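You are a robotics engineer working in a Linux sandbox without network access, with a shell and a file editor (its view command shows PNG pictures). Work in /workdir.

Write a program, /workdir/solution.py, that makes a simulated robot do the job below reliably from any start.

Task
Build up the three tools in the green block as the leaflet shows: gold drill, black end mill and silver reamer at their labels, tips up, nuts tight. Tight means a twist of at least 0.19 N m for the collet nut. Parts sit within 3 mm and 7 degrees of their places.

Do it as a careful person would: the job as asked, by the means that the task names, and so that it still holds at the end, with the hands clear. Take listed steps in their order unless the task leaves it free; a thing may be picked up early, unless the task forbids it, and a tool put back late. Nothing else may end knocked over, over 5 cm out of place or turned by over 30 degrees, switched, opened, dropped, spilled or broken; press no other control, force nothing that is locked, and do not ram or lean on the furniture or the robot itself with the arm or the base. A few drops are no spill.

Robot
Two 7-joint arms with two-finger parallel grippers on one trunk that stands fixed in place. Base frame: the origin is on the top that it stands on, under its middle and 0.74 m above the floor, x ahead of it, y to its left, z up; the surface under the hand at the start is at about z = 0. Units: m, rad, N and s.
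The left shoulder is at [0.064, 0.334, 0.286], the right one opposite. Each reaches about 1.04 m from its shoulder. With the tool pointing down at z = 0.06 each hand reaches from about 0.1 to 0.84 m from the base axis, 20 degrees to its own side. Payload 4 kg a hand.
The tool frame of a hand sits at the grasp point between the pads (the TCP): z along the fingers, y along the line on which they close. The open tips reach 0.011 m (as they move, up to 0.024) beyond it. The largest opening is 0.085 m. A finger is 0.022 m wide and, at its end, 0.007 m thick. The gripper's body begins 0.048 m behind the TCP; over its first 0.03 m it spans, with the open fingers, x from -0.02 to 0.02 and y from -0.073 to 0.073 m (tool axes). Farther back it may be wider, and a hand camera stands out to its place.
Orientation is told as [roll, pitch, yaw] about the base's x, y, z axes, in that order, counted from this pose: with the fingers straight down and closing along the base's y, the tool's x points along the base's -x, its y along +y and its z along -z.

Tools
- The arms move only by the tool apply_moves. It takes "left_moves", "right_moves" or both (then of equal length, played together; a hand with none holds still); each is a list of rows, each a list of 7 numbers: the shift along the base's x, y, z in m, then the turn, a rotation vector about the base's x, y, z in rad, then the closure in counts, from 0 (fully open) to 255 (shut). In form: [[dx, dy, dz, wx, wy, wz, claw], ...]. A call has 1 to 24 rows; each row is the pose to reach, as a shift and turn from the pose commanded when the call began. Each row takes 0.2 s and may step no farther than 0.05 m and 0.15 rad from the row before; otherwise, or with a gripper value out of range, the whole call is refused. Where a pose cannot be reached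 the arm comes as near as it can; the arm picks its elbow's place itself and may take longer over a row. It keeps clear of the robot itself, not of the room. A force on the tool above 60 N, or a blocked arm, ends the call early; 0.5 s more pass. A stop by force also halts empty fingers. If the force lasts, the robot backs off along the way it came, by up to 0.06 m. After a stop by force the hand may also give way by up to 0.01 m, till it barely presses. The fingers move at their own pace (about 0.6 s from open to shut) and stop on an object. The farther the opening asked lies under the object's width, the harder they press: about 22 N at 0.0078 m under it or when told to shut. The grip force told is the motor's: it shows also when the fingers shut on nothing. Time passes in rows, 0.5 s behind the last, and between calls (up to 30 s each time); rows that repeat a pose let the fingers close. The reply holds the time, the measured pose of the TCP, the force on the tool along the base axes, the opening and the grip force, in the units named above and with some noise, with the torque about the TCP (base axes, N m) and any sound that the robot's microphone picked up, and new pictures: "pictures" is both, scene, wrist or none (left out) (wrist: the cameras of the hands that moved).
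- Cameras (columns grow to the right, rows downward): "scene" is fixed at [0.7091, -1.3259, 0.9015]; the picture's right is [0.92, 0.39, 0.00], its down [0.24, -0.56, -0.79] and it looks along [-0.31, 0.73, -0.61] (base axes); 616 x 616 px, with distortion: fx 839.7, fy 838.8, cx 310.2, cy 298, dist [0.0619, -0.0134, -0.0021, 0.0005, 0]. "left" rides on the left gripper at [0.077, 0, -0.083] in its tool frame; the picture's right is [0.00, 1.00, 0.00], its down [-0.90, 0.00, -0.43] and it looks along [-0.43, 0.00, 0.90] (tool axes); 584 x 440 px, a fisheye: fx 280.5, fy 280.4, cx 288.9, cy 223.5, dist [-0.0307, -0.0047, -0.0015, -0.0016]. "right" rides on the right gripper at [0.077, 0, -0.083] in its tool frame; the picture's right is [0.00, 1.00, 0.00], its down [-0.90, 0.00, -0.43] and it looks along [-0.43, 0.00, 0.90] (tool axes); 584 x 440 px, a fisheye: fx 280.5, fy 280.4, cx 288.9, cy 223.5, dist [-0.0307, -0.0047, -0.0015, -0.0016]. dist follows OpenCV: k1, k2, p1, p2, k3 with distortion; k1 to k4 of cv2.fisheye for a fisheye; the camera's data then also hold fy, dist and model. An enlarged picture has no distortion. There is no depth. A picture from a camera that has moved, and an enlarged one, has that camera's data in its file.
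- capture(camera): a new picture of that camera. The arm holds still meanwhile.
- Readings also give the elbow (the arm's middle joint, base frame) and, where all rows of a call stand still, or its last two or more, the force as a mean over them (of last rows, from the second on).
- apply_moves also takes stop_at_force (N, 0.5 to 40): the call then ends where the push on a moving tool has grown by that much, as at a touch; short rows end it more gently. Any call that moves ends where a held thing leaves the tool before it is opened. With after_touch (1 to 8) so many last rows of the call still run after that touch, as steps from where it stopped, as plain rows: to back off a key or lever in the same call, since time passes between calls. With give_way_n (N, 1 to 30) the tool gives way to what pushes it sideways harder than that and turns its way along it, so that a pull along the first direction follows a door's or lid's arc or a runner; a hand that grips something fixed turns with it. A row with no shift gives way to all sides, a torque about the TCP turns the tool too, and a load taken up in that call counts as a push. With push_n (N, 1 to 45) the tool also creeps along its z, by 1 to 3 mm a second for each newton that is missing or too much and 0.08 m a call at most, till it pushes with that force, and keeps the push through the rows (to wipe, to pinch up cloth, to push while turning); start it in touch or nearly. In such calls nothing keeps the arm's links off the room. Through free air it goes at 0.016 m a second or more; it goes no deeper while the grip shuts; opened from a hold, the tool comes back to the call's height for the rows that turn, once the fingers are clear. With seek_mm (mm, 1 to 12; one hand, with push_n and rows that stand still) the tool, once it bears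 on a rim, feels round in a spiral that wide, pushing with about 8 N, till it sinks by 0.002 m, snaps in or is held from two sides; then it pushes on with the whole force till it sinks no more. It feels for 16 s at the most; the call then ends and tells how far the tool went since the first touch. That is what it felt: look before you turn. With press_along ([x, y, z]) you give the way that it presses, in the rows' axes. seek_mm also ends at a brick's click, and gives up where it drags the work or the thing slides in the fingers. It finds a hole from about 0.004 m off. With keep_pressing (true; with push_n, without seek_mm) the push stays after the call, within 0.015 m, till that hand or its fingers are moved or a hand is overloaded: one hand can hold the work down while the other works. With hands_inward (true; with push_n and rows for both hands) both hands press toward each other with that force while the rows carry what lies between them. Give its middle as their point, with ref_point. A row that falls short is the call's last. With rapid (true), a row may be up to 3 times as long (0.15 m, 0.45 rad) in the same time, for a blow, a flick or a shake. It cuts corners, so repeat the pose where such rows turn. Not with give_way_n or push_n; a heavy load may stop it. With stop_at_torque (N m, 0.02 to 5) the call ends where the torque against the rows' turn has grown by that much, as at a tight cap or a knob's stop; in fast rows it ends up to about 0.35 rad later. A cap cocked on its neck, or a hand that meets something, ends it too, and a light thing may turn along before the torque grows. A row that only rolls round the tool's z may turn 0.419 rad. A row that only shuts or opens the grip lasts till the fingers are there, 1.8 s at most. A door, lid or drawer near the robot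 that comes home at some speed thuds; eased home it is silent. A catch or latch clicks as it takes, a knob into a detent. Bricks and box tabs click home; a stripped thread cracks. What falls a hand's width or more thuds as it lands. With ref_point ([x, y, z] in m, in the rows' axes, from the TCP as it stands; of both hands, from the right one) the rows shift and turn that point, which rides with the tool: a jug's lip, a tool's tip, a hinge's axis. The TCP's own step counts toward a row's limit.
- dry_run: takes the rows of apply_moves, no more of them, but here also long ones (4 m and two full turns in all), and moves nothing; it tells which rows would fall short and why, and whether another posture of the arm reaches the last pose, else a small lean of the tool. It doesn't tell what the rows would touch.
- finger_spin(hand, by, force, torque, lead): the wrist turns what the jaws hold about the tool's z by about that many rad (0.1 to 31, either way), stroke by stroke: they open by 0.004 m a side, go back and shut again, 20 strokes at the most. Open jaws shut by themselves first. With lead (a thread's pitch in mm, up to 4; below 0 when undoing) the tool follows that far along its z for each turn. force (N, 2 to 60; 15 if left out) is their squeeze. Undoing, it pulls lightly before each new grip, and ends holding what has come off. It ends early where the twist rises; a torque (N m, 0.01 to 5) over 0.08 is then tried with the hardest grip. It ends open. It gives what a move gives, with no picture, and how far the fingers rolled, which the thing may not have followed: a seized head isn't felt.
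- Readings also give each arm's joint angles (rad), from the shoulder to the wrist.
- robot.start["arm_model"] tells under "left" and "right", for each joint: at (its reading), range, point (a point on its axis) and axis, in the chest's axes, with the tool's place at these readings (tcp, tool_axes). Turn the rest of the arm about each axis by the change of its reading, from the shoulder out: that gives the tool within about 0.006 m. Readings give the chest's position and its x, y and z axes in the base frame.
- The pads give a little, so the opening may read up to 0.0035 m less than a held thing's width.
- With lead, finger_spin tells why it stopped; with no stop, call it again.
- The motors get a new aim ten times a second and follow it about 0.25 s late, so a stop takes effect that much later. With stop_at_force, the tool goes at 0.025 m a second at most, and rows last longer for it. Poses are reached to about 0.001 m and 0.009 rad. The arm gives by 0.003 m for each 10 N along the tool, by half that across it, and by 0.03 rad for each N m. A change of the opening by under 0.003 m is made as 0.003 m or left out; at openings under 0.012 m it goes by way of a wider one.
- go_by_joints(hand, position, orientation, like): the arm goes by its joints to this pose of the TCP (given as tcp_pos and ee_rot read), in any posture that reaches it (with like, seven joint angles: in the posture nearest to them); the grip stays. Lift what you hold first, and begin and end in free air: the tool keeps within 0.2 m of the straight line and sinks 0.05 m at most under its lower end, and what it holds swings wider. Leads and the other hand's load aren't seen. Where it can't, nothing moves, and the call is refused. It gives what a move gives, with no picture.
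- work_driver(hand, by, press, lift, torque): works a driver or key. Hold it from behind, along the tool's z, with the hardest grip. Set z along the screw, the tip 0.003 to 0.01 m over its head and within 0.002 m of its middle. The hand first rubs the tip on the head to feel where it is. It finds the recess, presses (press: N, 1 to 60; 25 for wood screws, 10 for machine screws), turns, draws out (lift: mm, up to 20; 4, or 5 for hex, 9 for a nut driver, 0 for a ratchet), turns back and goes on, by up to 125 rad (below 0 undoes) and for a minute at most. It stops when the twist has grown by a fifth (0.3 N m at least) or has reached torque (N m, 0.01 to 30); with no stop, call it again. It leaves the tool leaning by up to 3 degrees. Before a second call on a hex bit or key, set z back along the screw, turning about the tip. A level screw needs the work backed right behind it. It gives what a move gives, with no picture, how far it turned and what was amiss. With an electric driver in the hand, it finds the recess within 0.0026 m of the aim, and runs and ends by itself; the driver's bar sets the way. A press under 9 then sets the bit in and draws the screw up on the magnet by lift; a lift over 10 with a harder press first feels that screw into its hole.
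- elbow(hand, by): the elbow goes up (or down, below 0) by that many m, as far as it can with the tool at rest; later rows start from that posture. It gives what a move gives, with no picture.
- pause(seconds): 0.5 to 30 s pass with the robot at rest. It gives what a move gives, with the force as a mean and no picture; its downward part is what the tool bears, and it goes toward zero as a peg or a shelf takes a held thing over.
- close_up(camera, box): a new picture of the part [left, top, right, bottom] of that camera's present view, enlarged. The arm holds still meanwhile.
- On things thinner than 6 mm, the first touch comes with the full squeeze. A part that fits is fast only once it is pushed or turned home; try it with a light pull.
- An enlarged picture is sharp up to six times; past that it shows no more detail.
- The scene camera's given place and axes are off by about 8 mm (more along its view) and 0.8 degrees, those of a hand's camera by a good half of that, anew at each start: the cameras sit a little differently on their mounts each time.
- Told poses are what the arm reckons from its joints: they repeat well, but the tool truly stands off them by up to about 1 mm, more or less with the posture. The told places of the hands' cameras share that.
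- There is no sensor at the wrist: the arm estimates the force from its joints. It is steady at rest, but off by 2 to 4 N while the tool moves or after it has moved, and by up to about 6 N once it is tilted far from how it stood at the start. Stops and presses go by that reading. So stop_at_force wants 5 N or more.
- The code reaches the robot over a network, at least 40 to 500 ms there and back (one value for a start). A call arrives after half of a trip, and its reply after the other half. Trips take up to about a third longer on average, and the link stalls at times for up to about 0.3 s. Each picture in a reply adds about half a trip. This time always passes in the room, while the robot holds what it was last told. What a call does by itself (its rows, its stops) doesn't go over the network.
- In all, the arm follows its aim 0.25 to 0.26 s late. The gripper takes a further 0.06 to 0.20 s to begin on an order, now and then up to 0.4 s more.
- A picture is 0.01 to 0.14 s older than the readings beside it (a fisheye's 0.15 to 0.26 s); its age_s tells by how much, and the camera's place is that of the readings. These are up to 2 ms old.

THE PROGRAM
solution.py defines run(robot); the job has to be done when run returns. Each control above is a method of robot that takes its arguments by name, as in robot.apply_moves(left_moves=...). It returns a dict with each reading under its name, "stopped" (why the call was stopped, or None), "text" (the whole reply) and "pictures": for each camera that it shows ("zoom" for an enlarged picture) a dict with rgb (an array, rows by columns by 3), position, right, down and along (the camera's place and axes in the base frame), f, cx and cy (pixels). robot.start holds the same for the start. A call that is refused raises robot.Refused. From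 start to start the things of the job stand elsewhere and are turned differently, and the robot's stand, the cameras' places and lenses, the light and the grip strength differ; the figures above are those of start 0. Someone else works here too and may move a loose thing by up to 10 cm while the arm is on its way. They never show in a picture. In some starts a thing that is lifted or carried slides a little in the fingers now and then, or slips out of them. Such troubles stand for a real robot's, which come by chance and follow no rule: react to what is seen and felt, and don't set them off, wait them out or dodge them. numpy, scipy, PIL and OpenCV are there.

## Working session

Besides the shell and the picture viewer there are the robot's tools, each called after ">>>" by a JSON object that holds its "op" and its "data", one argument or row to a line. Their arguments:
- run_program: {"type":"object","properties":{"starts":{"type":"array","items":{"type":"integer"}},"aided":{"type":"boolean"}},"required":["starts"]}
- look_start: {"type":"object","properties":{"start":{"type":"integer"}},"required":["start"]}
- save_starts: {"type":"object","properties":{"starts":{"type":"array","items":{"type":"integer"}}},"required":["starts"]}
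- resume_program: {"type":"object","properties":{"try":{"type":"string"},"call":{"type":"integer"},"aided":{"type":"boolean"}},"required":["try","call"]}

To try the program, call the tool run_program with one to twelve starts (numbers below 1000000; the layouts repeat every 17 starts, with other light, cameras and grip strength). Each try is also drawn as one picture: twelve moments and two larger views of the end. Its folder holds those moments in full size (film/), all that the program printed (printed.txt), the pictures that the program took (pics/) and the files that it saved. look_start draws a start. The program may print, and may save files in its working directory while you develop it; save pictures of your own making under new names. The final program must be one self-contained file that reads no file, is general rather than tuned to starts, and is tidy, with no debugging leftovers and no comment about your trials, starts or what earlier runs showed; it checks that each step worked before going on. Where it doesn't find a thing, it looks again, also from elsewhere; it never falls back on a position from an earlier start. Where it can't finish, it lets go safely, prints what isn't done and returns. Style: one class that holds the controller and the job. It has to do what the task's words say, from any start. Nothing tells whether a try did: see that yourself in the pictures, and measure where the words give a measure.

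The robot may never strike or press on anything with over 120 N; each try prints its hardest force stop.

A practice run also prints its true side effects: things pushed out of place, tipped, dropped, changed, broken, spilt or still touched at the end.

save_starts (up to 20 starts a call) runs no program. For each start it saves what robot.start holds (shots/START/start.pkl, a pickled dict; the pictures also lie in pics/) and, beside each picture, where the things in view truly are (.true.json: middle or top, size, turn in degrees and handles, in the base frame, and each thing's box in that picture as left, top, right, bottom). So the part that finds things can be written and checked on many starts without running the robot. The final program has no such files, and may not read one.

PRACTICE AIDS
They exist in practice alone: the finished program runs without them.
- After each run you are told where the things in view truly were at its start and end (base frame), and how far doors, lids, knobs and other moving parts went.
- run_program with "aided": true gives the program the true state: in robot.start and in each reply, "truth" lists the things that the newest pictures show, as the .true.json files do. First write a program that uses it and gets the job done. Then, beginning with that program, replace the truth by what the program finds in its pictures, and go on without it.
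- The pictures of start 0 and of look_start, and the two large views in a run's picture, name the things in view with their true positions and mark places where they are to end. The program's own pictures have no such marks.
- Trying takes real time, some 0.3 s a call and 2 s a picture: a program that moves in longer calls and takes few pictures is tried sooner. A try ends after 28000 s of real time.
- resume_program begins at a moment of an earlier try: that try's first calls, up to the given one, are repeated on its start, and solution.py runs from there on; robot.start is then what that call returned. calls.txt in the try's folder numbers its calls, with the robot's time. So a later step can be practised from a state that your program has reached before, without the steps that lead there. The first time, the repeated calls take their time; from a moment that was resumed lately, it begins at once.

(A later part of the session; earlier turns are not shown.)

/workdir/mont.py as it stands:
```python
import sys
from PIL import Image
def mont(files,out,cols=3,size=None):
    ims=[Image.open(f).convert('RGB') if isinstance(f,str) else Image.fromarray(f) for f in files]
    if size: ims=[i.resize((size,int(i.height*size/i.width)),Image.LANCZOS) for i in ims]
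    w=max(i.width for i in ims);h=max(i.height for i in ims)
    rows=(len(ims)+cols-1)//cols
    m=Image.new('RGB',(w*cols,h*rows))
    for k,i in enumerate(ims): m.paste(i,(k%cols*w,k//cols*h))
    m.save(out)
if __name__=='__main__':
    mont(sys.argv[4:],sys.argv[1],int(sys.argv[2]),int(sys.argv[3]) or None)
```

View /tmp/a.png

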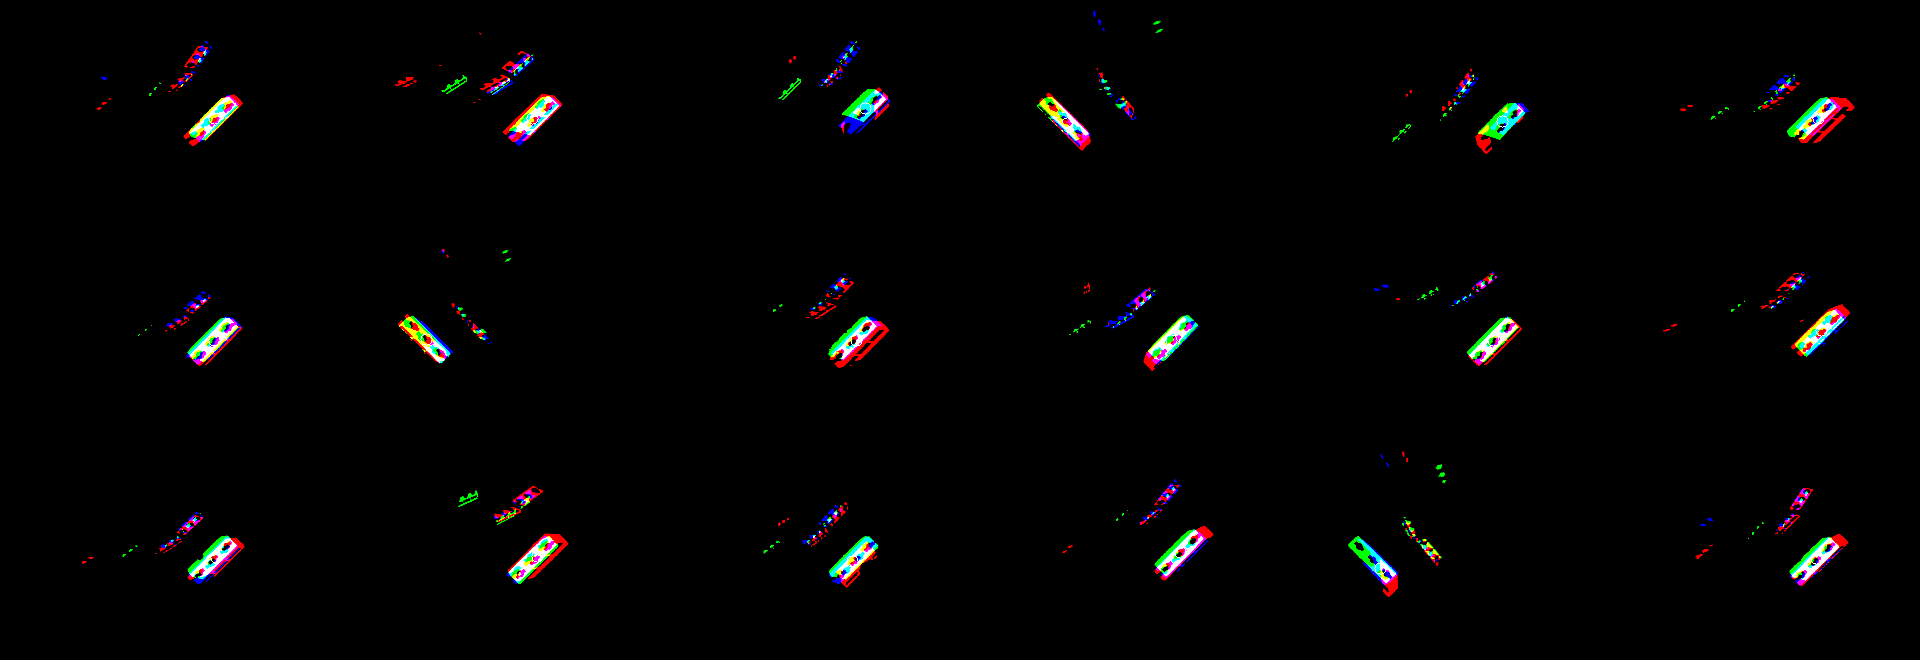

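View /tmp/b.png

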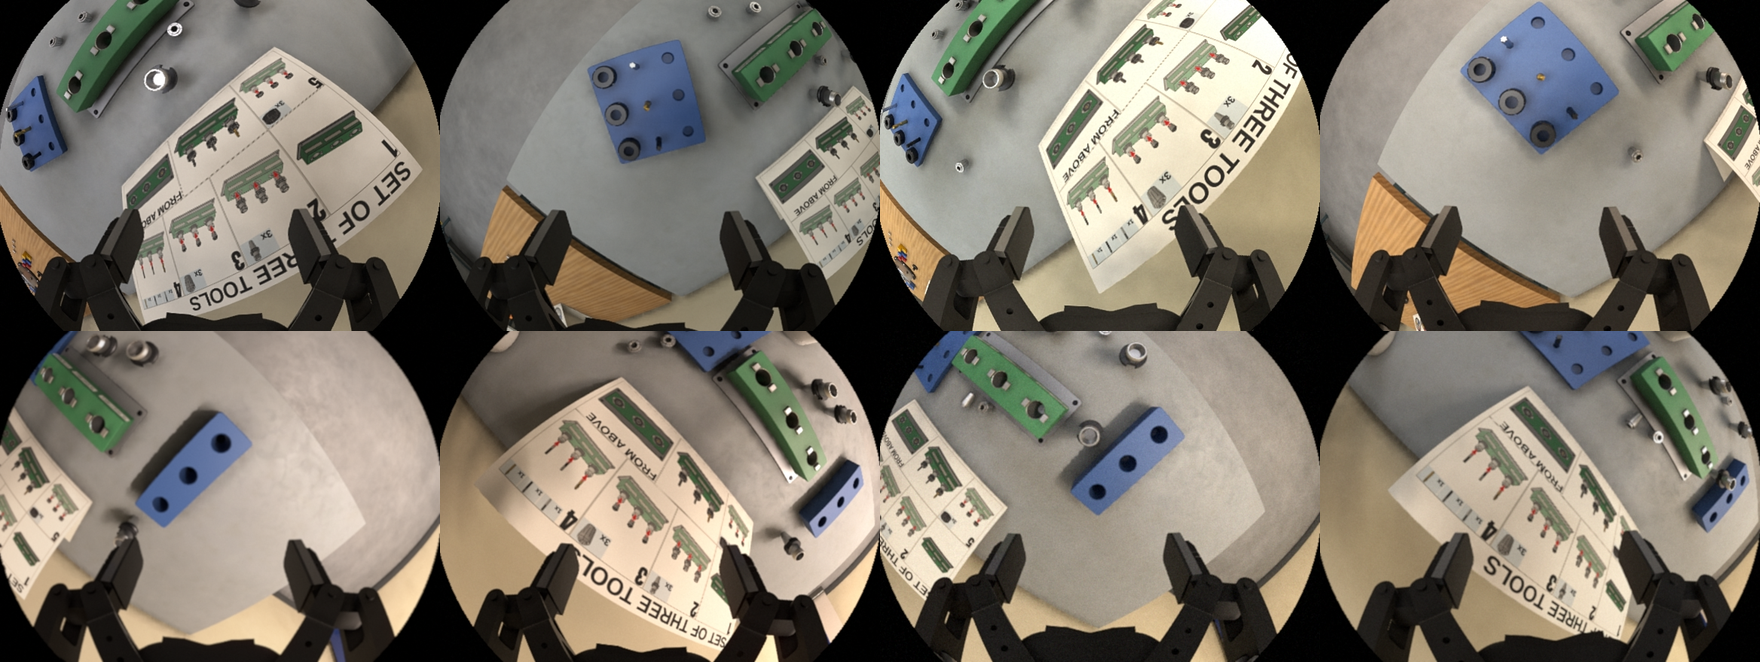

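```bash
mkdir -p /workdir/dev/parts; cd /workdir/dev; cat > parts/a_head.py <<'E'
"""Builds up a drill, an end mill and a reamer in the green block: chucks, collets, cutters, nuts."""
from functools import lru_cache
from types import SimpleNamespace

import cv2
import numpy as np
from scipy.optimize import least_squares
from scipy.spatial.transform import Rotation

UP = np.array([0.0, 0.0, 1.0])

# The robot. A pose is [x, y, z, roll, pitch, yaw], as the robot tells it.
FINGERS_DOWN = np.diag([-1.0, 1.0, -1.0])
UPPER_ARM, FOREARM, WRIST_TO_TCP = 0.421, 0.3145, 0.3095
FULL_OPENING, METRES_PER_COUNT = 0.0853, 0.000336
PAD_HALF_WIDTH, PALM_DEPTH = 0.011, 0.048
CAMERA_PLACE = np.array([0.077, 0.0, -0.083])
CAMERA_SIGHT = np.array([-0.4305, 0.0, 0.9026])

# The block, in its own frame: x along the row of sockets, the labels on the side of -y.
BLOCK_TOP, PLATE_TOP = 0.063, 0.008
SOCKET_PITCH, SOCKET_RADIUS = 0.095, 0.0172
E
cat > parts/b_geom.py <<'E'


# ---------------------------------------------------------------- geometry

def unit(v):
    return v / (np.linalg.norm(v, axis=-1, keepdims=True) + 1e-12)


def wrap(angle, period=2 * np.pi):
    return (angle + period / 2) % period - period / 2


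def grid(*values):
    """Every combination of the values, one to a row."""
    return np.stack(np.meshgrid(*values, indexing="ij"), -1).reshape(-1, len(values))


def about_z(angle):
    return Rotation.from_rotvec(np.multiply.outer(angle, UP)).as_matrix()


def tool_axes(poses):
    return Rotation.from_euler("xyz", np.asarray(poses)[..., 3:]).as_matrix() @ FINGERS_DOWN


def poses_holding(point, target, angles):
    """Poses with these [roll, pitch, yaw] that bring a point of the tool frame onto the target."""
    poses = np.concatenate([np.zeros_like(angles), angles], -1)
    poses[..., :3] = target - (tool_axes(poses) @ np.asarray(point)[..., None])[..., 0]
    return poses


def raised(poses, height):
    return poses + np.multiply.outer(height, [0, 0, 1, 0, 0, 0])


def tip_reach(opening):
    """How far the finger tips stand beyond the TCP: the fingers swing on links."""
    return np.sqrt(0.0572 ** 2 - (opening / 2 - 0.005) ** 2) - 0.033


def hand_spheres(opening):
    """Rows of [x, y, z, radius] in the tool frame that fill the gripper, its camera and the wrist."""
    y, z = opening / 2, tip_reach(opening)
    finger = [(x, y + dy, z - 0.001, 0.001) for x in (-0.010, 0.010) for dy in (0.001, 0.006)]
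    finger += [(x, y + 0.004, z - dz, 0.0045) for x in (-0.007, 0, 0.007) for dz in (0.0045, 0.013)]
    finger += [(x, y + 0.007, z - dz, 0.008) for x in (-0.004, 0.004) for dz in (0.023, 0.034)]
    knuckle = np.array([(0, y + 0.014, z - 0.051, 0.018), (0, 0.046 + 0.3 * y, -0.075, 0.019)])
    finger = np.vstack([finger, knuckle, knuckle.mean(0)])
    body = [(0, -0.016, -0.076, 0.028), (0, 0.016, -0.076, 0.028), (-0.038, 0, -0.1, 0.022),
            (0.081, 0, -0.099, 0.022), (0.052, 0, -0.11, 0.02), (0, 0, -0.11, 0.041), (0, 0, -0.14, 0.043)]
    body += [(0.055, side, -0.151, 0.025) for side in (-0.027, 0, 0.027)]
    body += [(0, 0, -back, 0.048) for back in (0.175, 0.21, 0.245, 0.28, 0.315)]
    return np.vstack([finger, finger * [1, -1, 1, 1], body])


def box(centre, axes, size, margin=0.0):
    """Distance function of a box whose edges lie along the columns of axes."""
    def distance(points):
        beyond = np.abs((points - centre) @ axes) - np.asarray(size) / 2
        return np.linalg.norm(np.maximum(beyond, 0), axis=-1) + np.minimum(beyond.max(-1), 0) - margin
    return distance


def cylinder(start, end, radius):
    """Distance function of a cylinder with flat ends."""
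    start, end = np.asarray(start, float), np.asarray(end, float)

    def distance(points):
        offset = points - (start + end) / 2
        along = offset @ unit(end - start)
        out = np.sqrt(np.maximum((offset ** 2).sum(-1) - along ** 2, 0)) - radius
        past = np.abs(along) - np.linalg.norm(end - start) / 2
        return np.hypot(np.maximum(out, 0), np.maximum(past, 0)) + np.minimum(np.maximum(out, past), 0)
    return distance


def arm_posture(shoulder, poses):
    """The arm with its elbow up: the elbow's place, the room left to its joint limits, the last joint's angle."""
    axes = tool_axes(poses)
    pointing = axes[..., 2]
    wrist = poses[..., :3] - WRIST_TO_TCP * pointing
    span = np.linalg.norm(wrist - shoulder, axis=-1)
    line = unit(wrist - shoulder)
    across = unit(np.cross(UP, line))
    cosine = np.clip((UPPER_ARM ** 2 + span ** 2 - FOREARM ** 2) / (2 * UPPER_ARM * span), -1, 1)[..., None]
    elbow = shoulder + UPPER_ARM * (cosine * line + np.sqrt(1 - cosine ** 2) * np.cross(line, across))
    forearm = unit(wrist - elbow)
    hinge = np.cross(forearm, pointing)
    twist = np.arctan2((hinge * axes[..., 0]).sum(-1), -(hinge * axes[..., 1]).sum(-1))
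    room = np.min([span - 0.249, 0.71 - span, 0.1 * ((hinge * across).sum(-1) - 0.08),
                   0.1 * ((forearm * pointing).sum(-1) + 0.33), 0.1 * (2.85 - np.abs(twist))], axis=0)
    return elbow, room, twist
E
cat > t_motion.py <<'E'
import sys,pickle,time; sys.path.insert(0,'/workdir/dev')
exec(open('/workdir/dev/parts/a_head.py').read()+open('/workdir/dev/parts/b_geom.py').read())
def make_view(P):
    U,_,V=np.linalg.svd(np.array([P['right'],P['down'],P['along']]))
    return SimpleNamespace(rgb=P['rgb'],eye=np.array(P['position']),axes=U@V,f=P['f'],centre=np.array([P['cx'],P['cy']]),fisheye=P['dist'] if P.get('model')=='fisheye' else None)
def project(v,X):
    x=(X-v.eye)@v.axes.T
    if v.fisheye is None: k=1/np.maximum(x[...,2],1e-3)
    else:
        r=np.hypot(x[...,0],x[...,1])+1e-9; t=np.arctan2(r,x[...,2]); k=np.where(t<1.2,t*np.polyval([*v.fisheye[::-1],1],t*t),9)/r
    return (x[...,:2]*k[...,None]*v.f+v.centre).astype(np.float32)
class M:
    def __init__(s,robot):
        s.robot=robot; s.state=dict(robot.start); s.claw=0; s.pics=[]; s.t0=time.time()
        g=grid(np.arange(-.2,.9,.005),np.arange(-.8,.8,.005),[0.055]).reshape(220,320,3); o=[]
        for n,P in robot.start['pictures'].items():
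            a=P['rgb'].astype(np.float32); G=(a[...,1]-np.maximum(a[...,0],a[...,2]))/(a[...,1]+10)
            u=project(make_view(P),g); o.append(cv2.remap((G>0.15).astype(np.float32),u,None,cv2.INTER_LINEAR)); s.pics.append(dict(P,tag='start',hand=n,truth=robot.start.get('truth')))
        m=cv2.morphologyEx((np.max(o,0)>.5).astype(np.uint8),cv2.MORPH_CLOSE,np.ones((3,3))); m=cv2.morphologyEx(m,cv2.MORPH_OPEN,np.ones((2,2)))
        n,lab,st,_=cv2.connectedComponentsWithStats(m); pts=g[lab==1+st[1:,4].argmax()][:,:2]
        c=pts.mean(0); d=np.linalg.eigh(np.cov(pts.T))[1][:,1]
        s.hand='left' if c[1]>0 else 'right'; s.shoulder=np.array([0.06,np.sign(c[1])*0.33,0.286])
        if np.array([-d[1],d[0]])@(c-s.shoulder[:2])<0: d=-d
        s.o=np.r_[c,0]; s.yaw=np.arctan2(d[1],d[0]); s.B=about_z(s.yaw); print('block',c.round(3),np.degrees(s.yaw).round(1))
        other='left' if s.hand=='right' else 'right'; p=np.array(s.state[other+'_tcp_pos']); e=np.array(s.state[other+'_elbow'])
        lean=Rotation.from_euler('x',-0.55).as_matrix()
        s.obst=[lambda X:X[...,2]-0.15, box(s.o+s.B@([0,0.16,0]+lean@[0,0.1,0.15]),s.B@lean,[1.2,.2,.34]),cylinder(p-[0,0,.02],p+[0,0,.36],.11),cylinder(p+[0,0,.31],e,.08),
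                cylinder([0,0,0],[-0.15,0,.8],.05),cylinder(s.shoulder*[1,1,0],s.shoulder+[0,0,.05],.06)]
    def call(s,n,**k):
        r=getattr(s.robot,n)(**k); s.state.update(r); s.reply=r; return r
    @property
    def pose(s): return np.r_[s.state[s.hand+'_tcp_pos'],s.state[s.hand+'_ee_rot']]
    def clearance(s,poses):
        sp=hand_spheres(0.085); X=poses[:,None,:3]+sp[:,:3]@tool_axes(poses).transpose(0,2,1)
        c=np.min([(d(X)-sp[:,3]).min(1) for d in s.obst],0)
        e,room,tw=arm_posture(s.shoulder,poses); up=(e-s.shoulder)[:,None]; t=np.clip(((X-s.shoulder)*up).sum(-1)/UPPER_ARM**2,0,1)
        c=np.minimum(c,(np.linalg.norm(X-s.shoulder-t[...,None]*up,axis=-1)-sp[:,3]-0.058).min(1))
        return np.minimum(c,room),tw
    def leg(s,a,b):
        def polar(p): d=p[:2]-s.shoulder[:2]; return np.r_[np.hypot(*d),np.arctan2(d[1],d[0]),p[2:]]
        A,B=polar(a),polar(b); n=int(np.ceil(max(np.linalg.norm([B[0]-A[0],max(A[0],B[0])*(B[1]-A[1]),B[2]-A[2]])/0.04,np.linalg.norm(B[3:]-A[3:])/0.13,1)))
        P=A+np.arange(1,n+1)[:,None]/n*(B-A); return np.c_[s.shoulder[0]+P[:,0]*np.cos(P[:,1]),s.shoulder[1]+P[:,0]*np.sin(P[:,1]),P[:,2:]]
    def rows(s,path):
        p=s.pose; rv=Rotation.from_matrix(tool_axes(path)@tool_axes(p).T).as_rotvec()
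        return [[*map(float,a),*map(float,b),s.claw] for a,b in zip(path[:,:3]-p[:3],rv)]
    def follow(s,path,**k):
        while len(path):
            turn=np.abs(path[:24,5]-path[0,5]); n=int((turn<2.8).sum())
            r=s.call('apply_moves',**{s.hand+'_moves':s.rows(path[:n])},**k); path=path[n:]
            if r['stopped'] or 'short' in r['text']: print('!!',[l for l in r['text'].split('\n') if 'short' in l or 'stop' in l]); return False
        return True
    def travel(s,goal):
        a=s.pose; best=None
        for k in(-1,0,1):
            b=goal.copy(); b[5]=a[5]+wrap(b[5]-a[5])+2*np.pi*k
            if abs(b[5]-a[5])>7: continue
            for lift in(0,0.06,0.12):
                mid=raised((a+b)/2,lift); mid[3:5]*=(lift==0)
                path=s.leg(a,b) if not lift else np.vstack([s.leg(a,mid),s.leg(mid,b)])
                c,tw=s.clearance(np.vstack([a,path]))
                if c[1:].min()>=min(0,c[0]-0.003) and np.abs(np.diff(tw)).max()<1 and (best is None or len(path)<len(best)): best=path
        if best is None: print('no path'); return False
        for attempt in range(2):
            t=s.robot.dry_run(**{s.hand+'_moves':s.rows(best[::-1][::max(1,-(-len(best)//12))][::-1])})['text']
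            if 'every row' in t: return s.follow(np.vstack([best,best[-1]]))
            print('dry:',t[:300]); s.call('elbow',hand=s.hand,by=0.2)
        return False
    def keep(s,P,tag,r): s.pics.append(dict(P,tag=tag,hand=s.hand,pose=s.pose,truth=r.get('truth'))); return make_view(P)
    def zoom(s,b,tag):
        r=s.robot.close_up(camera=s.hand,box=[int(x) for x in b]); return s.keep(r['pictures']['zoom'],tag,r)
    def survey(s):
        side=np.sign((s.o-s.shoulder)@s.B[:,0]); far=[(0.42,0.0,60),(0.25,-0.1,90),(0.2,0.08,130)]
        stations=[(0.42,0.02,70,0),(0.25,-0.12,50,1),(0.1,0.08,130,1),(0.02,-0.02,200,1),(-0.12,0.08,250,1),(-0.28,-0.06,290,0),(-0.33,0.1,220,0)]
        for x,y,rho,blk in stations:
            eye=s.o+s.B@[side*x,y,0.35]; az=np.arctan2(*(eye-s.shoulder)[1::-1])
            G=grid(np.radians(np.arange(-60,61,15)),np.radians([-10,0,10,20,30]),[-.06,-.03,0,.03,.06],[-.06,-.03,0,.03,.06],[0,.04,.08])
            ang=np.c_[0*G[:,0],G[:,1],az+side*np.radians(rho)+G[:,0]]; P=poses_holding(CAMERA_PLACE,eye+G[:,2:],ang)
            cost=np.abs(G[:,0])+np.abs(G[:,1]-(0.2 if blk else 0.35))+8*np.linalg.norm(G[:,2:],axis=1)+100*(s.clearance(P)[0]<0.005); i=cost.argmin()
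            ok=s.travel(P[i]); e1=(s.pose-P[i])
            s.follow(P[i:i+1]); e2=s.pose-P[i]
            q=s.state[s.hand+'_joint angles']; el,room,tw=arm_posture(s.shoulder,s.pose)
            print((x,y,rho),ok,G[i].round(2),'err',(e1[:3]*1e3).round(1),(e2[:3]*1e3).round(1),(wrap(e2[3:])*1e3).round(0),'q',np.round(q,2),'tw %.2f'%tw,'elb',np.linalg.norm(el-s.state[s.hand+'_elbow']).round(2),'t',s.state['time'],round(time.time()-s.t0))
            r=s.robot.capture(camera=s.hand); v=s.keep(r['pictures'][s.hand],'wide',r)
            for b in([10,0,302,292],[282,0,574,292],[146,148,438,440]): s.zoom(b,'tile')
            if blk:
                u=project(v,s.o+grid([-.13,.13],[-.04,.04],[.03,.063])@s.B.T); lo=np.maximum(u.min(0)-8,0); hi=np.minimum(u.max(0)+8,[584,440])
                if (hi-lo).min()>20: s.zoom([*lo,*hi],'block')
def run(robot):
    m=M(robot)
    try: m.survey()
    finally: pickle.dump(m.pics,open('pics.pkl','wb'))
E
cat > /workdir/solution.py <<'E'
import sys; sys.path.insert(0,'/workdir/dev')
from t_motion import run
E
```

```text
(no output)
```

>>> {"op": "run_program", "data": {
  "starts": [1,16],
  "aided": true
}}

```text
start 1: the program ran to its end; ended at 33 s after 53 calls; force stops 0; side effects: none; picture: runs/017_start1/film.png
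truly, at the start (base frame, m): collet chuck middle [0.379, -0.169, 0.049], turned -19.0 degrees; collet middle [0.25, -0.426, 0.018], turned 170.0 degrees; twist drill middle [0.434, -0.547, 0.044], turned -74.0 degrees; collet chuck middle [0.238, -0.038, 0.049], turned -105.0 degrees; collet middle [0.221, -0.342, 0.018], turned 58.0 degrees; end mill middle [0.503, -0.527, 0.041], turned -74.0 degrees; collet chuck middle [0.15, -0.195, 0.049], turned 25.0 degrees; collet middle [0.293, -0.154, 0.018], turned 32.0 degrees; reamer middle [0.365, -0.567, 0.046], turned -74.0 degrees; collet nut middle [0.381, -0.622, 0.035], turned -74.0 degrees; collet nut middle [0.45, -0.602, 0.035], turned -74.0 degrees; collet nut middle [0.519, -0.582, 0.035], turned -74.0 degrees; leaflet middle [0.531, -0.078, 0.133], turned -48.0 degrees; collet stand middle [0.434, -0.547, 0.012], turned -74.0 degrees
truly, at the end (base frame, m): collet chuck middle [0.379, -0.169, 0.049], turned -19.0 degrees; collet middle [0.25, -0.426, 0.018], turned 170.0 degrees; twist drill middle [0.434, -0.547, 0.044], turned -74.0 degrees; collet chuck middle [0.238, -0.038, 0.049], turned -105.0 degrees; collet middle [0.221, -0.342, 0.018], turned 58.0 degrees; end mill middle [0.503, -0.527, 0.041], turned -74.0 degrees; collet chuck middle [0.15, -0.195, 0.049], turned 25.0 degrees; collet middle [0.293, -0.154, 0.018], turned 32.0 degrees; reamer middle [0.365, -0.567, 0.046], turned -74.0 degrees; collet nut middle [0.381, -0.622, 0.035], turned -74.0 degrees; collet nut middle [0.45, -0.602, 0.035], turned -74.0 degrees; collet nut middle [0.519, -0.582, 0.035], turned -74.0 degrees; leaflet middle [0.531, -0.078, 0.133], turned -48.0 degrees; blue holder stand middle [0.071, -0.099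, 0.028], turned -45.0 degrees
block [ 0.308 -0.26 ] -47.5
(0.42, 0.02, 70) True [0.   0.35 0.   0.   0.  ] err [ 0.1  0.3 -0.7] [0.1 0.1 0.9] [ 2. -0. -2.] q [-0.04  0.97  0.51  0.6  -0.09  1.77 -1.95] tw -2.10 elb 0.04 t 3.4 6
(0.25, -0.12, 50) True [0.   0.17 0.   0.   0.  ] err [-0.1 -0.2  0. ] [-0.1  0.   0. ] [ 0.  3. -4.] q [ 0.07  0.46  0.63  1.53 -0.13  1.35 -2.25] tw -2.50 elb 0.07 t 6.8 16
(0.1, 0.08, 130) True [ 0.    0.17  0.   -0.03  0.  ] err [-0.1 -0.2  0. ] [-0.2 -0.2 -0.1] [ 2.  1. -1.] q [ 0.45  0.06  0.14  1.99  0.17  1.01 -1.14] tw -1.16 elb 0.0 t 12.8 29
(0.02, -0.02, 200) True [0.   0.17 0.   0.   0.  ] err [0.1 0.5 0.2] [ 0.3 -0.6  0.1] [-3. -2. -3.] q [ 0.54 -0.4   0.4   2.32  0.1   1.03  0.32] tw 0.68 elb 0.11 t 17.4 39
(-0.12, 0.08, 250) True [ 0.    0.17 -0.03  0.    0.  ] err [ 0.2  0.6 -0.5] [-0.5  0.2  0.5] [ 0.  7. -2.] q [ 1.09 -0.07  0.65  2.11 -0.16  1.09  1.61] tw 1.66 elb 0.02 t 22.4 49
(-0.28, -0.06, 290) True [0.   0.35 0.   0.   0.  ] err [ 0.1 -0.2 -0.6] [ 0.3 -0.2  0.7] [ 4. -4. -6.] q [ 1.4   0.12  0.39  2.02 -0.28  1.29  2.54] tw 2.48 elb 0.01 t 27.6 60
(-0.33, 0.1, 220) True [0.   0.35 0.   0.   0.  ] err [-0.   0.6 -0.7] [-0.1 -0.3  0.5] [ 5. -4. -1.] q [ 1.39  0.06  0.43  2.08 -0.42  0.87  1.3 ] tw 1.26 elb 0.01 t 32.2 68

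start 16: the program ran to its end; ended at 31 s after 53 calls; force stops 0; side effects: none; picture: runs/017_start16/film.png
truly, at the start (base frame, m): collet chuck middle [0.192, 0.436, 0.049], turned -140.0 degrees; collet middle [0.207, 0.528, 0.018], turned 164.0 degrees; twist drill middle [0.137, 0.133, 0.044], turned -141.0 degrees; collet chuck middle [0.271, 0.573, 0.049], turned -11.0 degrees; collet middle [0.342, 0.283, 0.018], turned 113.0 degrees; end mill middle [0.182, 0.077, 0.041], turned -141.0 degrees; collet chuck middle [0.411, 0.5, 0.049], turned 76.0 degrees; collet middle [0.316, 0.232, 0.011], turned 91.0 degrees; reamer middle [0.092, 0.189, 0.046], turned -141.0 degrees; collet nut middle [0.046, 0.153, 0.035], turned -141.0 degrees; collet nut middle [0.091, 0.097, 0.035], turned -141.0 degrees; collet nut middle [0.136, 0.04, 0.035], turned -141.0 degrees; leaflet middle [0.483, 0.088, 0.133], turned -140.0 degrees; blue holder stand middle [0.466, 0.566, 0.028], turned -135.0 degrees; collet stand middle [0.137, 0.133, 0.012], turned -141.0 degrees
truly, at the end (base frame, m): collet chuck middle [0.192, 0.436, 0.049], turned -140.0 degrees; collet middle [0.207, 0.528, 0.018], turned 164.0 degrees; twist drill middle [0.137, 0.133, 0.044], turned -141.0 degrees; collet chuck middle [0.271, 0.573, 0.049], turned -11.0 degrees; collet middle [0.342, 0.283, 0.018], turned 113.0 degrees; end mill middle [0.182, 0.077, 0.041], turned -141.0 degrees; collet chuck middle [0.411, 0.5, 0.049], turned 76.0 degrees; collet middle [0.316, 0.232, 0.011], turned 91.0 degrees; reamer middle [0.092, 0.189, 0.046], turned -141.0 degrees; collet nut middle [0.046, 0.153, 0.035], turned -141.0 degrees; collet nut middle [0.091, 0.097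, 0.035], turned -141.0 degrees; collet nut middle [0.136, 0.04, 0.035], turned -141.0 degrees; collet stand middle [0.137, 0.133, 0.012], turned -141.0 degrees; leaflet middle [0.483, 0.088, 0.133], turned -140.0 degrees
block [0.273 0.318] -140.1
(0.42, 0.02, 70) True [0.   0.17 0.   0.   0.  ] err [-0.6 -0.2 -0.5] [0.5 0.1 0.3] [ 0.  0. -0.] q [-0.13  0.92  0.44  0.61 -0.18  1.72 -1.94] tw 2.07 elb 0.03 t 3.2 4
(0.25, -0.12, 50) True [0.   0.17 0.   0.   0.  ] err [-0.4 -0.2  0. ] [0.3 0.6 0. ] [4. 5. 3.] q [-0.07  0.51  0.61  1.44 -0.15  1.39 -2.23] tw 2.49 elb 0.07 t 6.6 15
(0.1, 0.08, 130) True [0.   0.17 0.   0.   0.  ] err [ 0.2 -0.6 -0.1] [ 0.3 -0.4 -0.3] [-3. -2. -2.] q [ 0.44  0.01  0.1   2.05  0.19  1.03 -1.28] tw 1.28 elb 0.0 t 12.0 28
(0.02, -0.02, 200) True [0.   0.17 0.   0.   0.  ] err [-0.2  0.7  0.3] [-0.2  0.6  0.3] [2. 2. 3.] q [ 0.53 -0.57  0.44  2.37  0.23  1.13  0.06] tw -0.76 elb 0.2 t 16.0 37
(-0.12, 0.08, 250) True [0.   0.17 0.   0.   0.  ] err [ 0.7 -0.8 -0.1] [-1.1  0.3 -0.4] [0. 3. 7.] q [ 1.53 -0.4   0.97  2.22  0.17  1.13  1.27] tw -1.82 elb 0.16 t 20.8 49
(-0.28, -0.06, 290) True [0.   0.35 0.   0.   0.  ] err [0.7 0.1 0.6] [-0.1 -0.2 -0.1] [-2.  4. -2.] q [ 2.64 -0.24  1.22  2.21 -0.03  1.26  2.32] tw -2.62 elb 0.1 t 26.0 60
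(-0.33, 0.1, 220) True [0.   0.35 0.   0.   0.  ] err [ 0.  -0.1 -0.2] [-0.2  0.2 -0.3] [-3. -0. -2.] q [ 2.   -0.25  0.81  2.29 -0.15  0.84  1.09] tw -1.41 elb 0.09 t 30.6 69
```

```bash
cd /workdir; python3 - <<'E'
import pickle,sys
from mont import mont
P=pickle.load(open('runs/017_start16/pics.pkl','rb'))
print([(p['tag'],p['rgb'].shape[:2]) for p in P[:12]])
mont([p['rgb'] for p in P if p['tag']=='wide']+[p['rgb'] for p in P if p['tag']=='tile'][6:9]+[p['rgb'] for p in P if p['tag']=='block'][:2],'/tmp/a.png',4,500)
E
```

```text
[('start', (616, 616)), ('start', (440, 584)), ('start', (440, 584)), ('wide', (440, 584)), ('tile', (584, 584)), ('tile', (584, 584)), ('tile', (584, 584)), ('wide', (440, 584)), ('tile', (584, 584)), ('tile', (584, 584)), ('tile', (584, 584)), ('block', (584, 584))]
```

View /tmp/a.png

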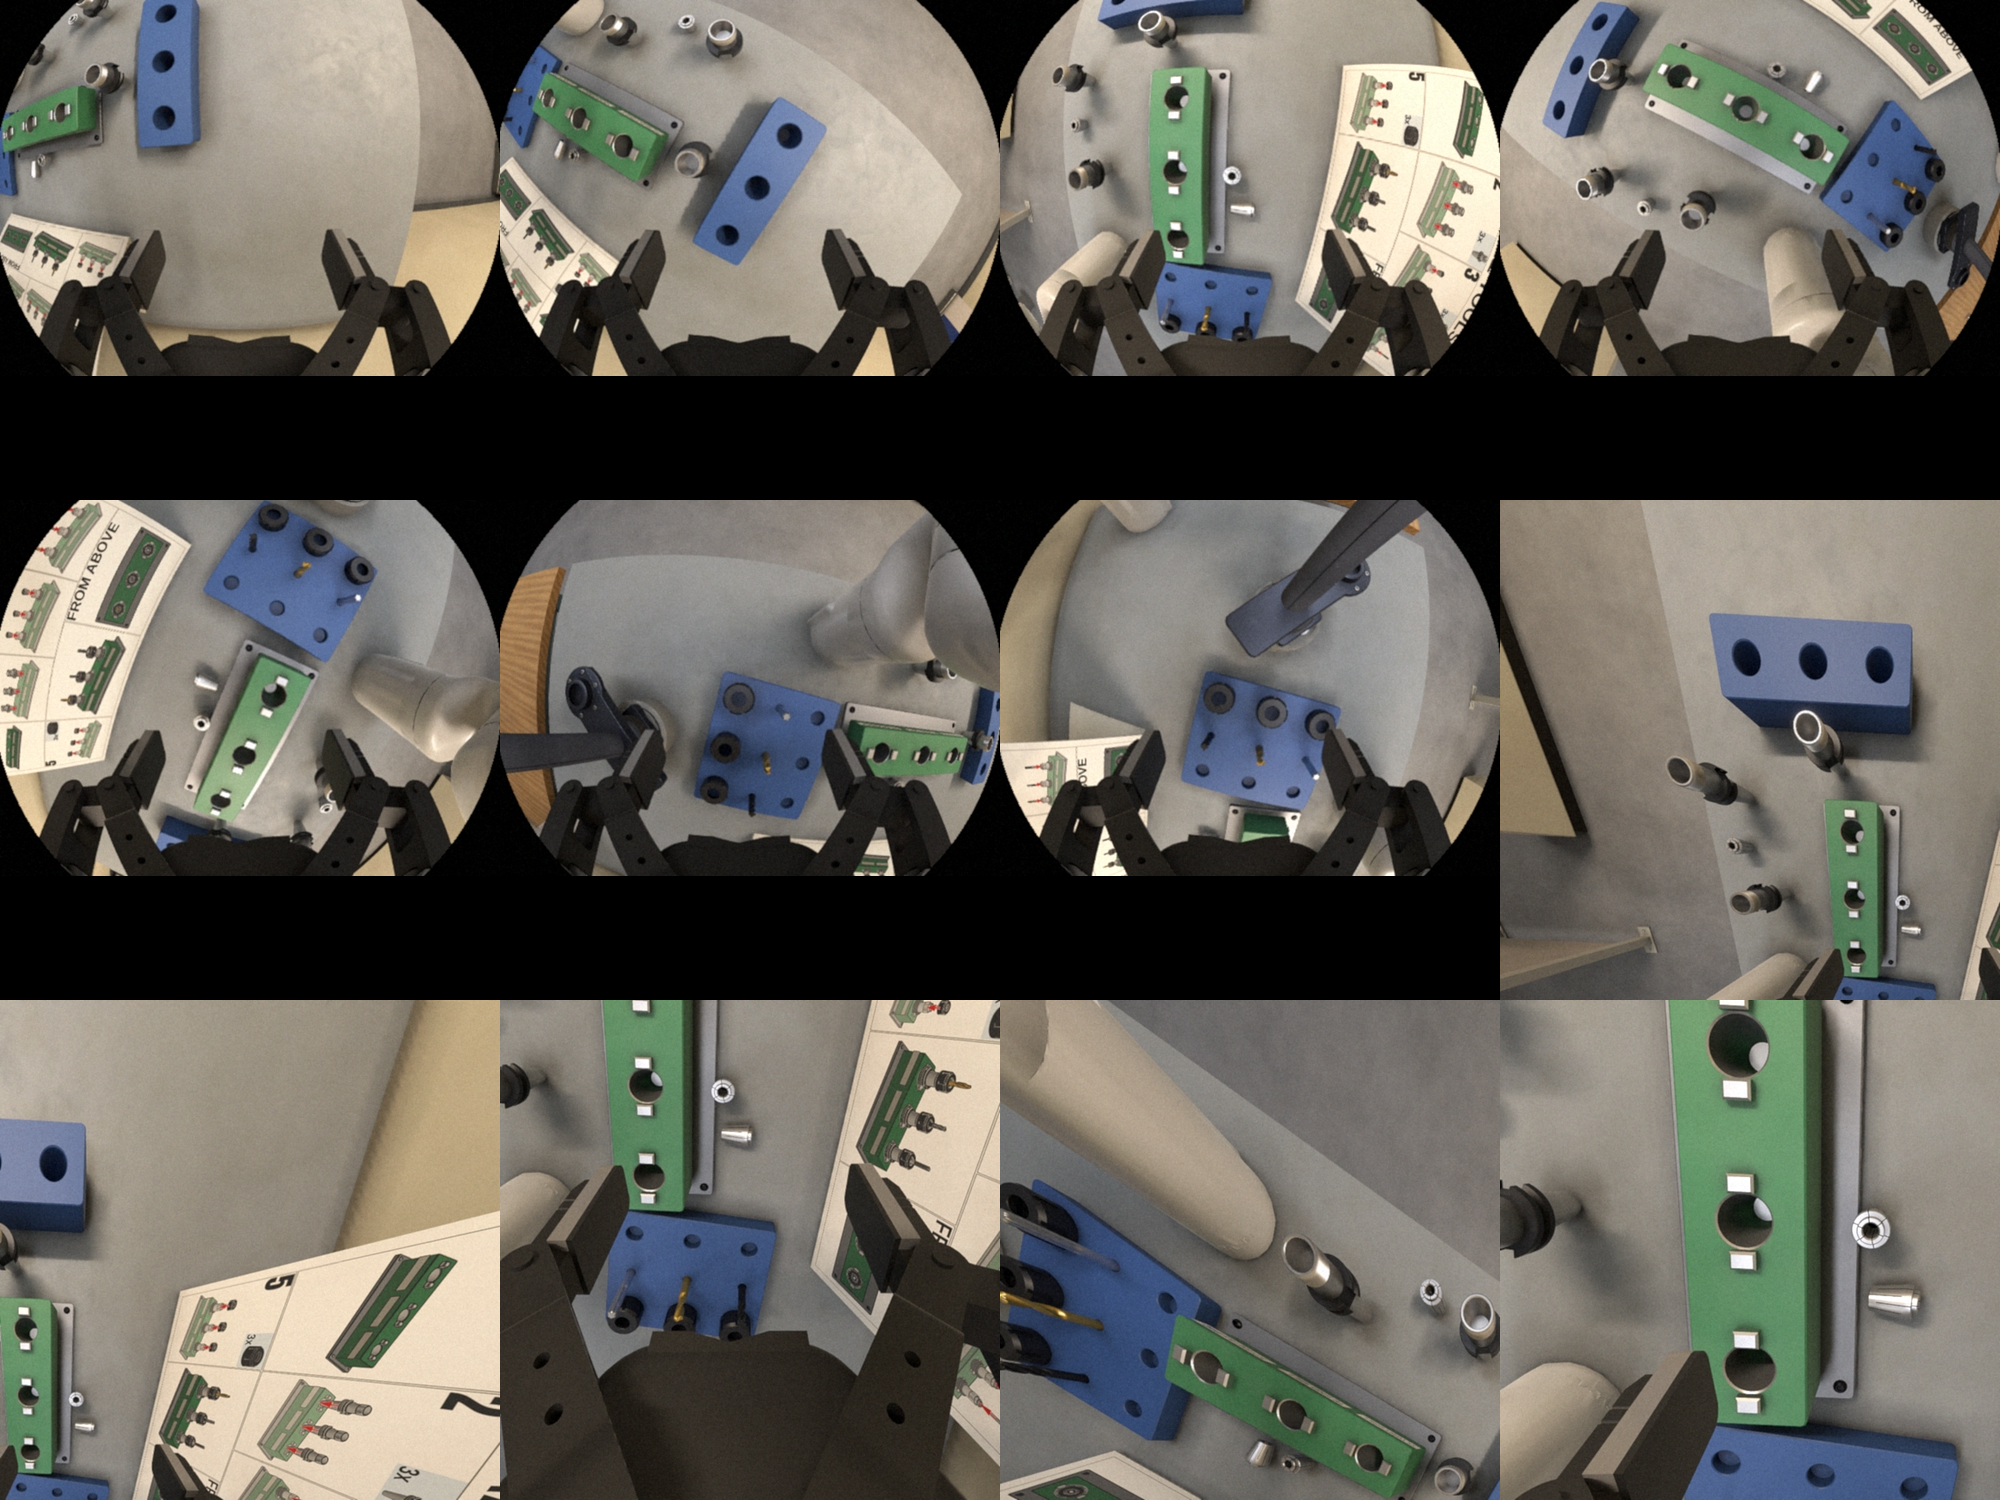

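```bash
cd /workdir/dev; python3 - <<'E'
s=open('t_motion.py').read()
i=s.index("            ok=s.travel(P[i])"); j=s.index("def run(robot)")
s=s[:i]+'''            ok=s.travel(P[i])
            if not ok: print('fail',x,y)
            r=s.robot.capture(camera=s.hand); v=s.keep(r['pictures'][s.hand],'wide',r)
            def near(X,rad,tag,lim):
                X=np.array(X); d=np.linalg.norm(X-v.eye); u=project(v,X[None])[0]; k=max(49,rad/d*280)
                if d>lim or u[1]>330 or np.linalg.norm(u-v.centre)>215 or u[1]<k*.6: return False
                lo=np.clip(u-k,0,[584-2*k,440-2*k]); s.zoom([*lo,*(lo+2*k)],tag); return True
            if blk:
                for k in(-1,0,1): near(s.o+s.B@[k*.095,0,.063],.04,'socket',.45)
            for t in r['truth']:
                key=(t['name'],*np.round(t['centre'],2))
                if t['name'] in('collet','collet chuck') or (t['name'] in('reamer','twist drill','end mill') and key not in seen):
                    if seen.get(key,0)<2 and near(t['centre'],.07,t['name'],.43): seen[key]=seen.get(key,0)+1
        s.claw=255; s.follow(np.tile(s.pose,(5,1))); print('grip',s.state[s.hand+'_gripper_force'],'pics',len(s.pics),round(time.time()-s.t0))
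'''+s[j:]
s=s.replace("far=[(0.42,0.0,60),(0.25,-0.1,90),(0.2,0.08,130)]","seen={}")
open('t_motion.py','w').write(s)
E
```

```text
(no output)
```

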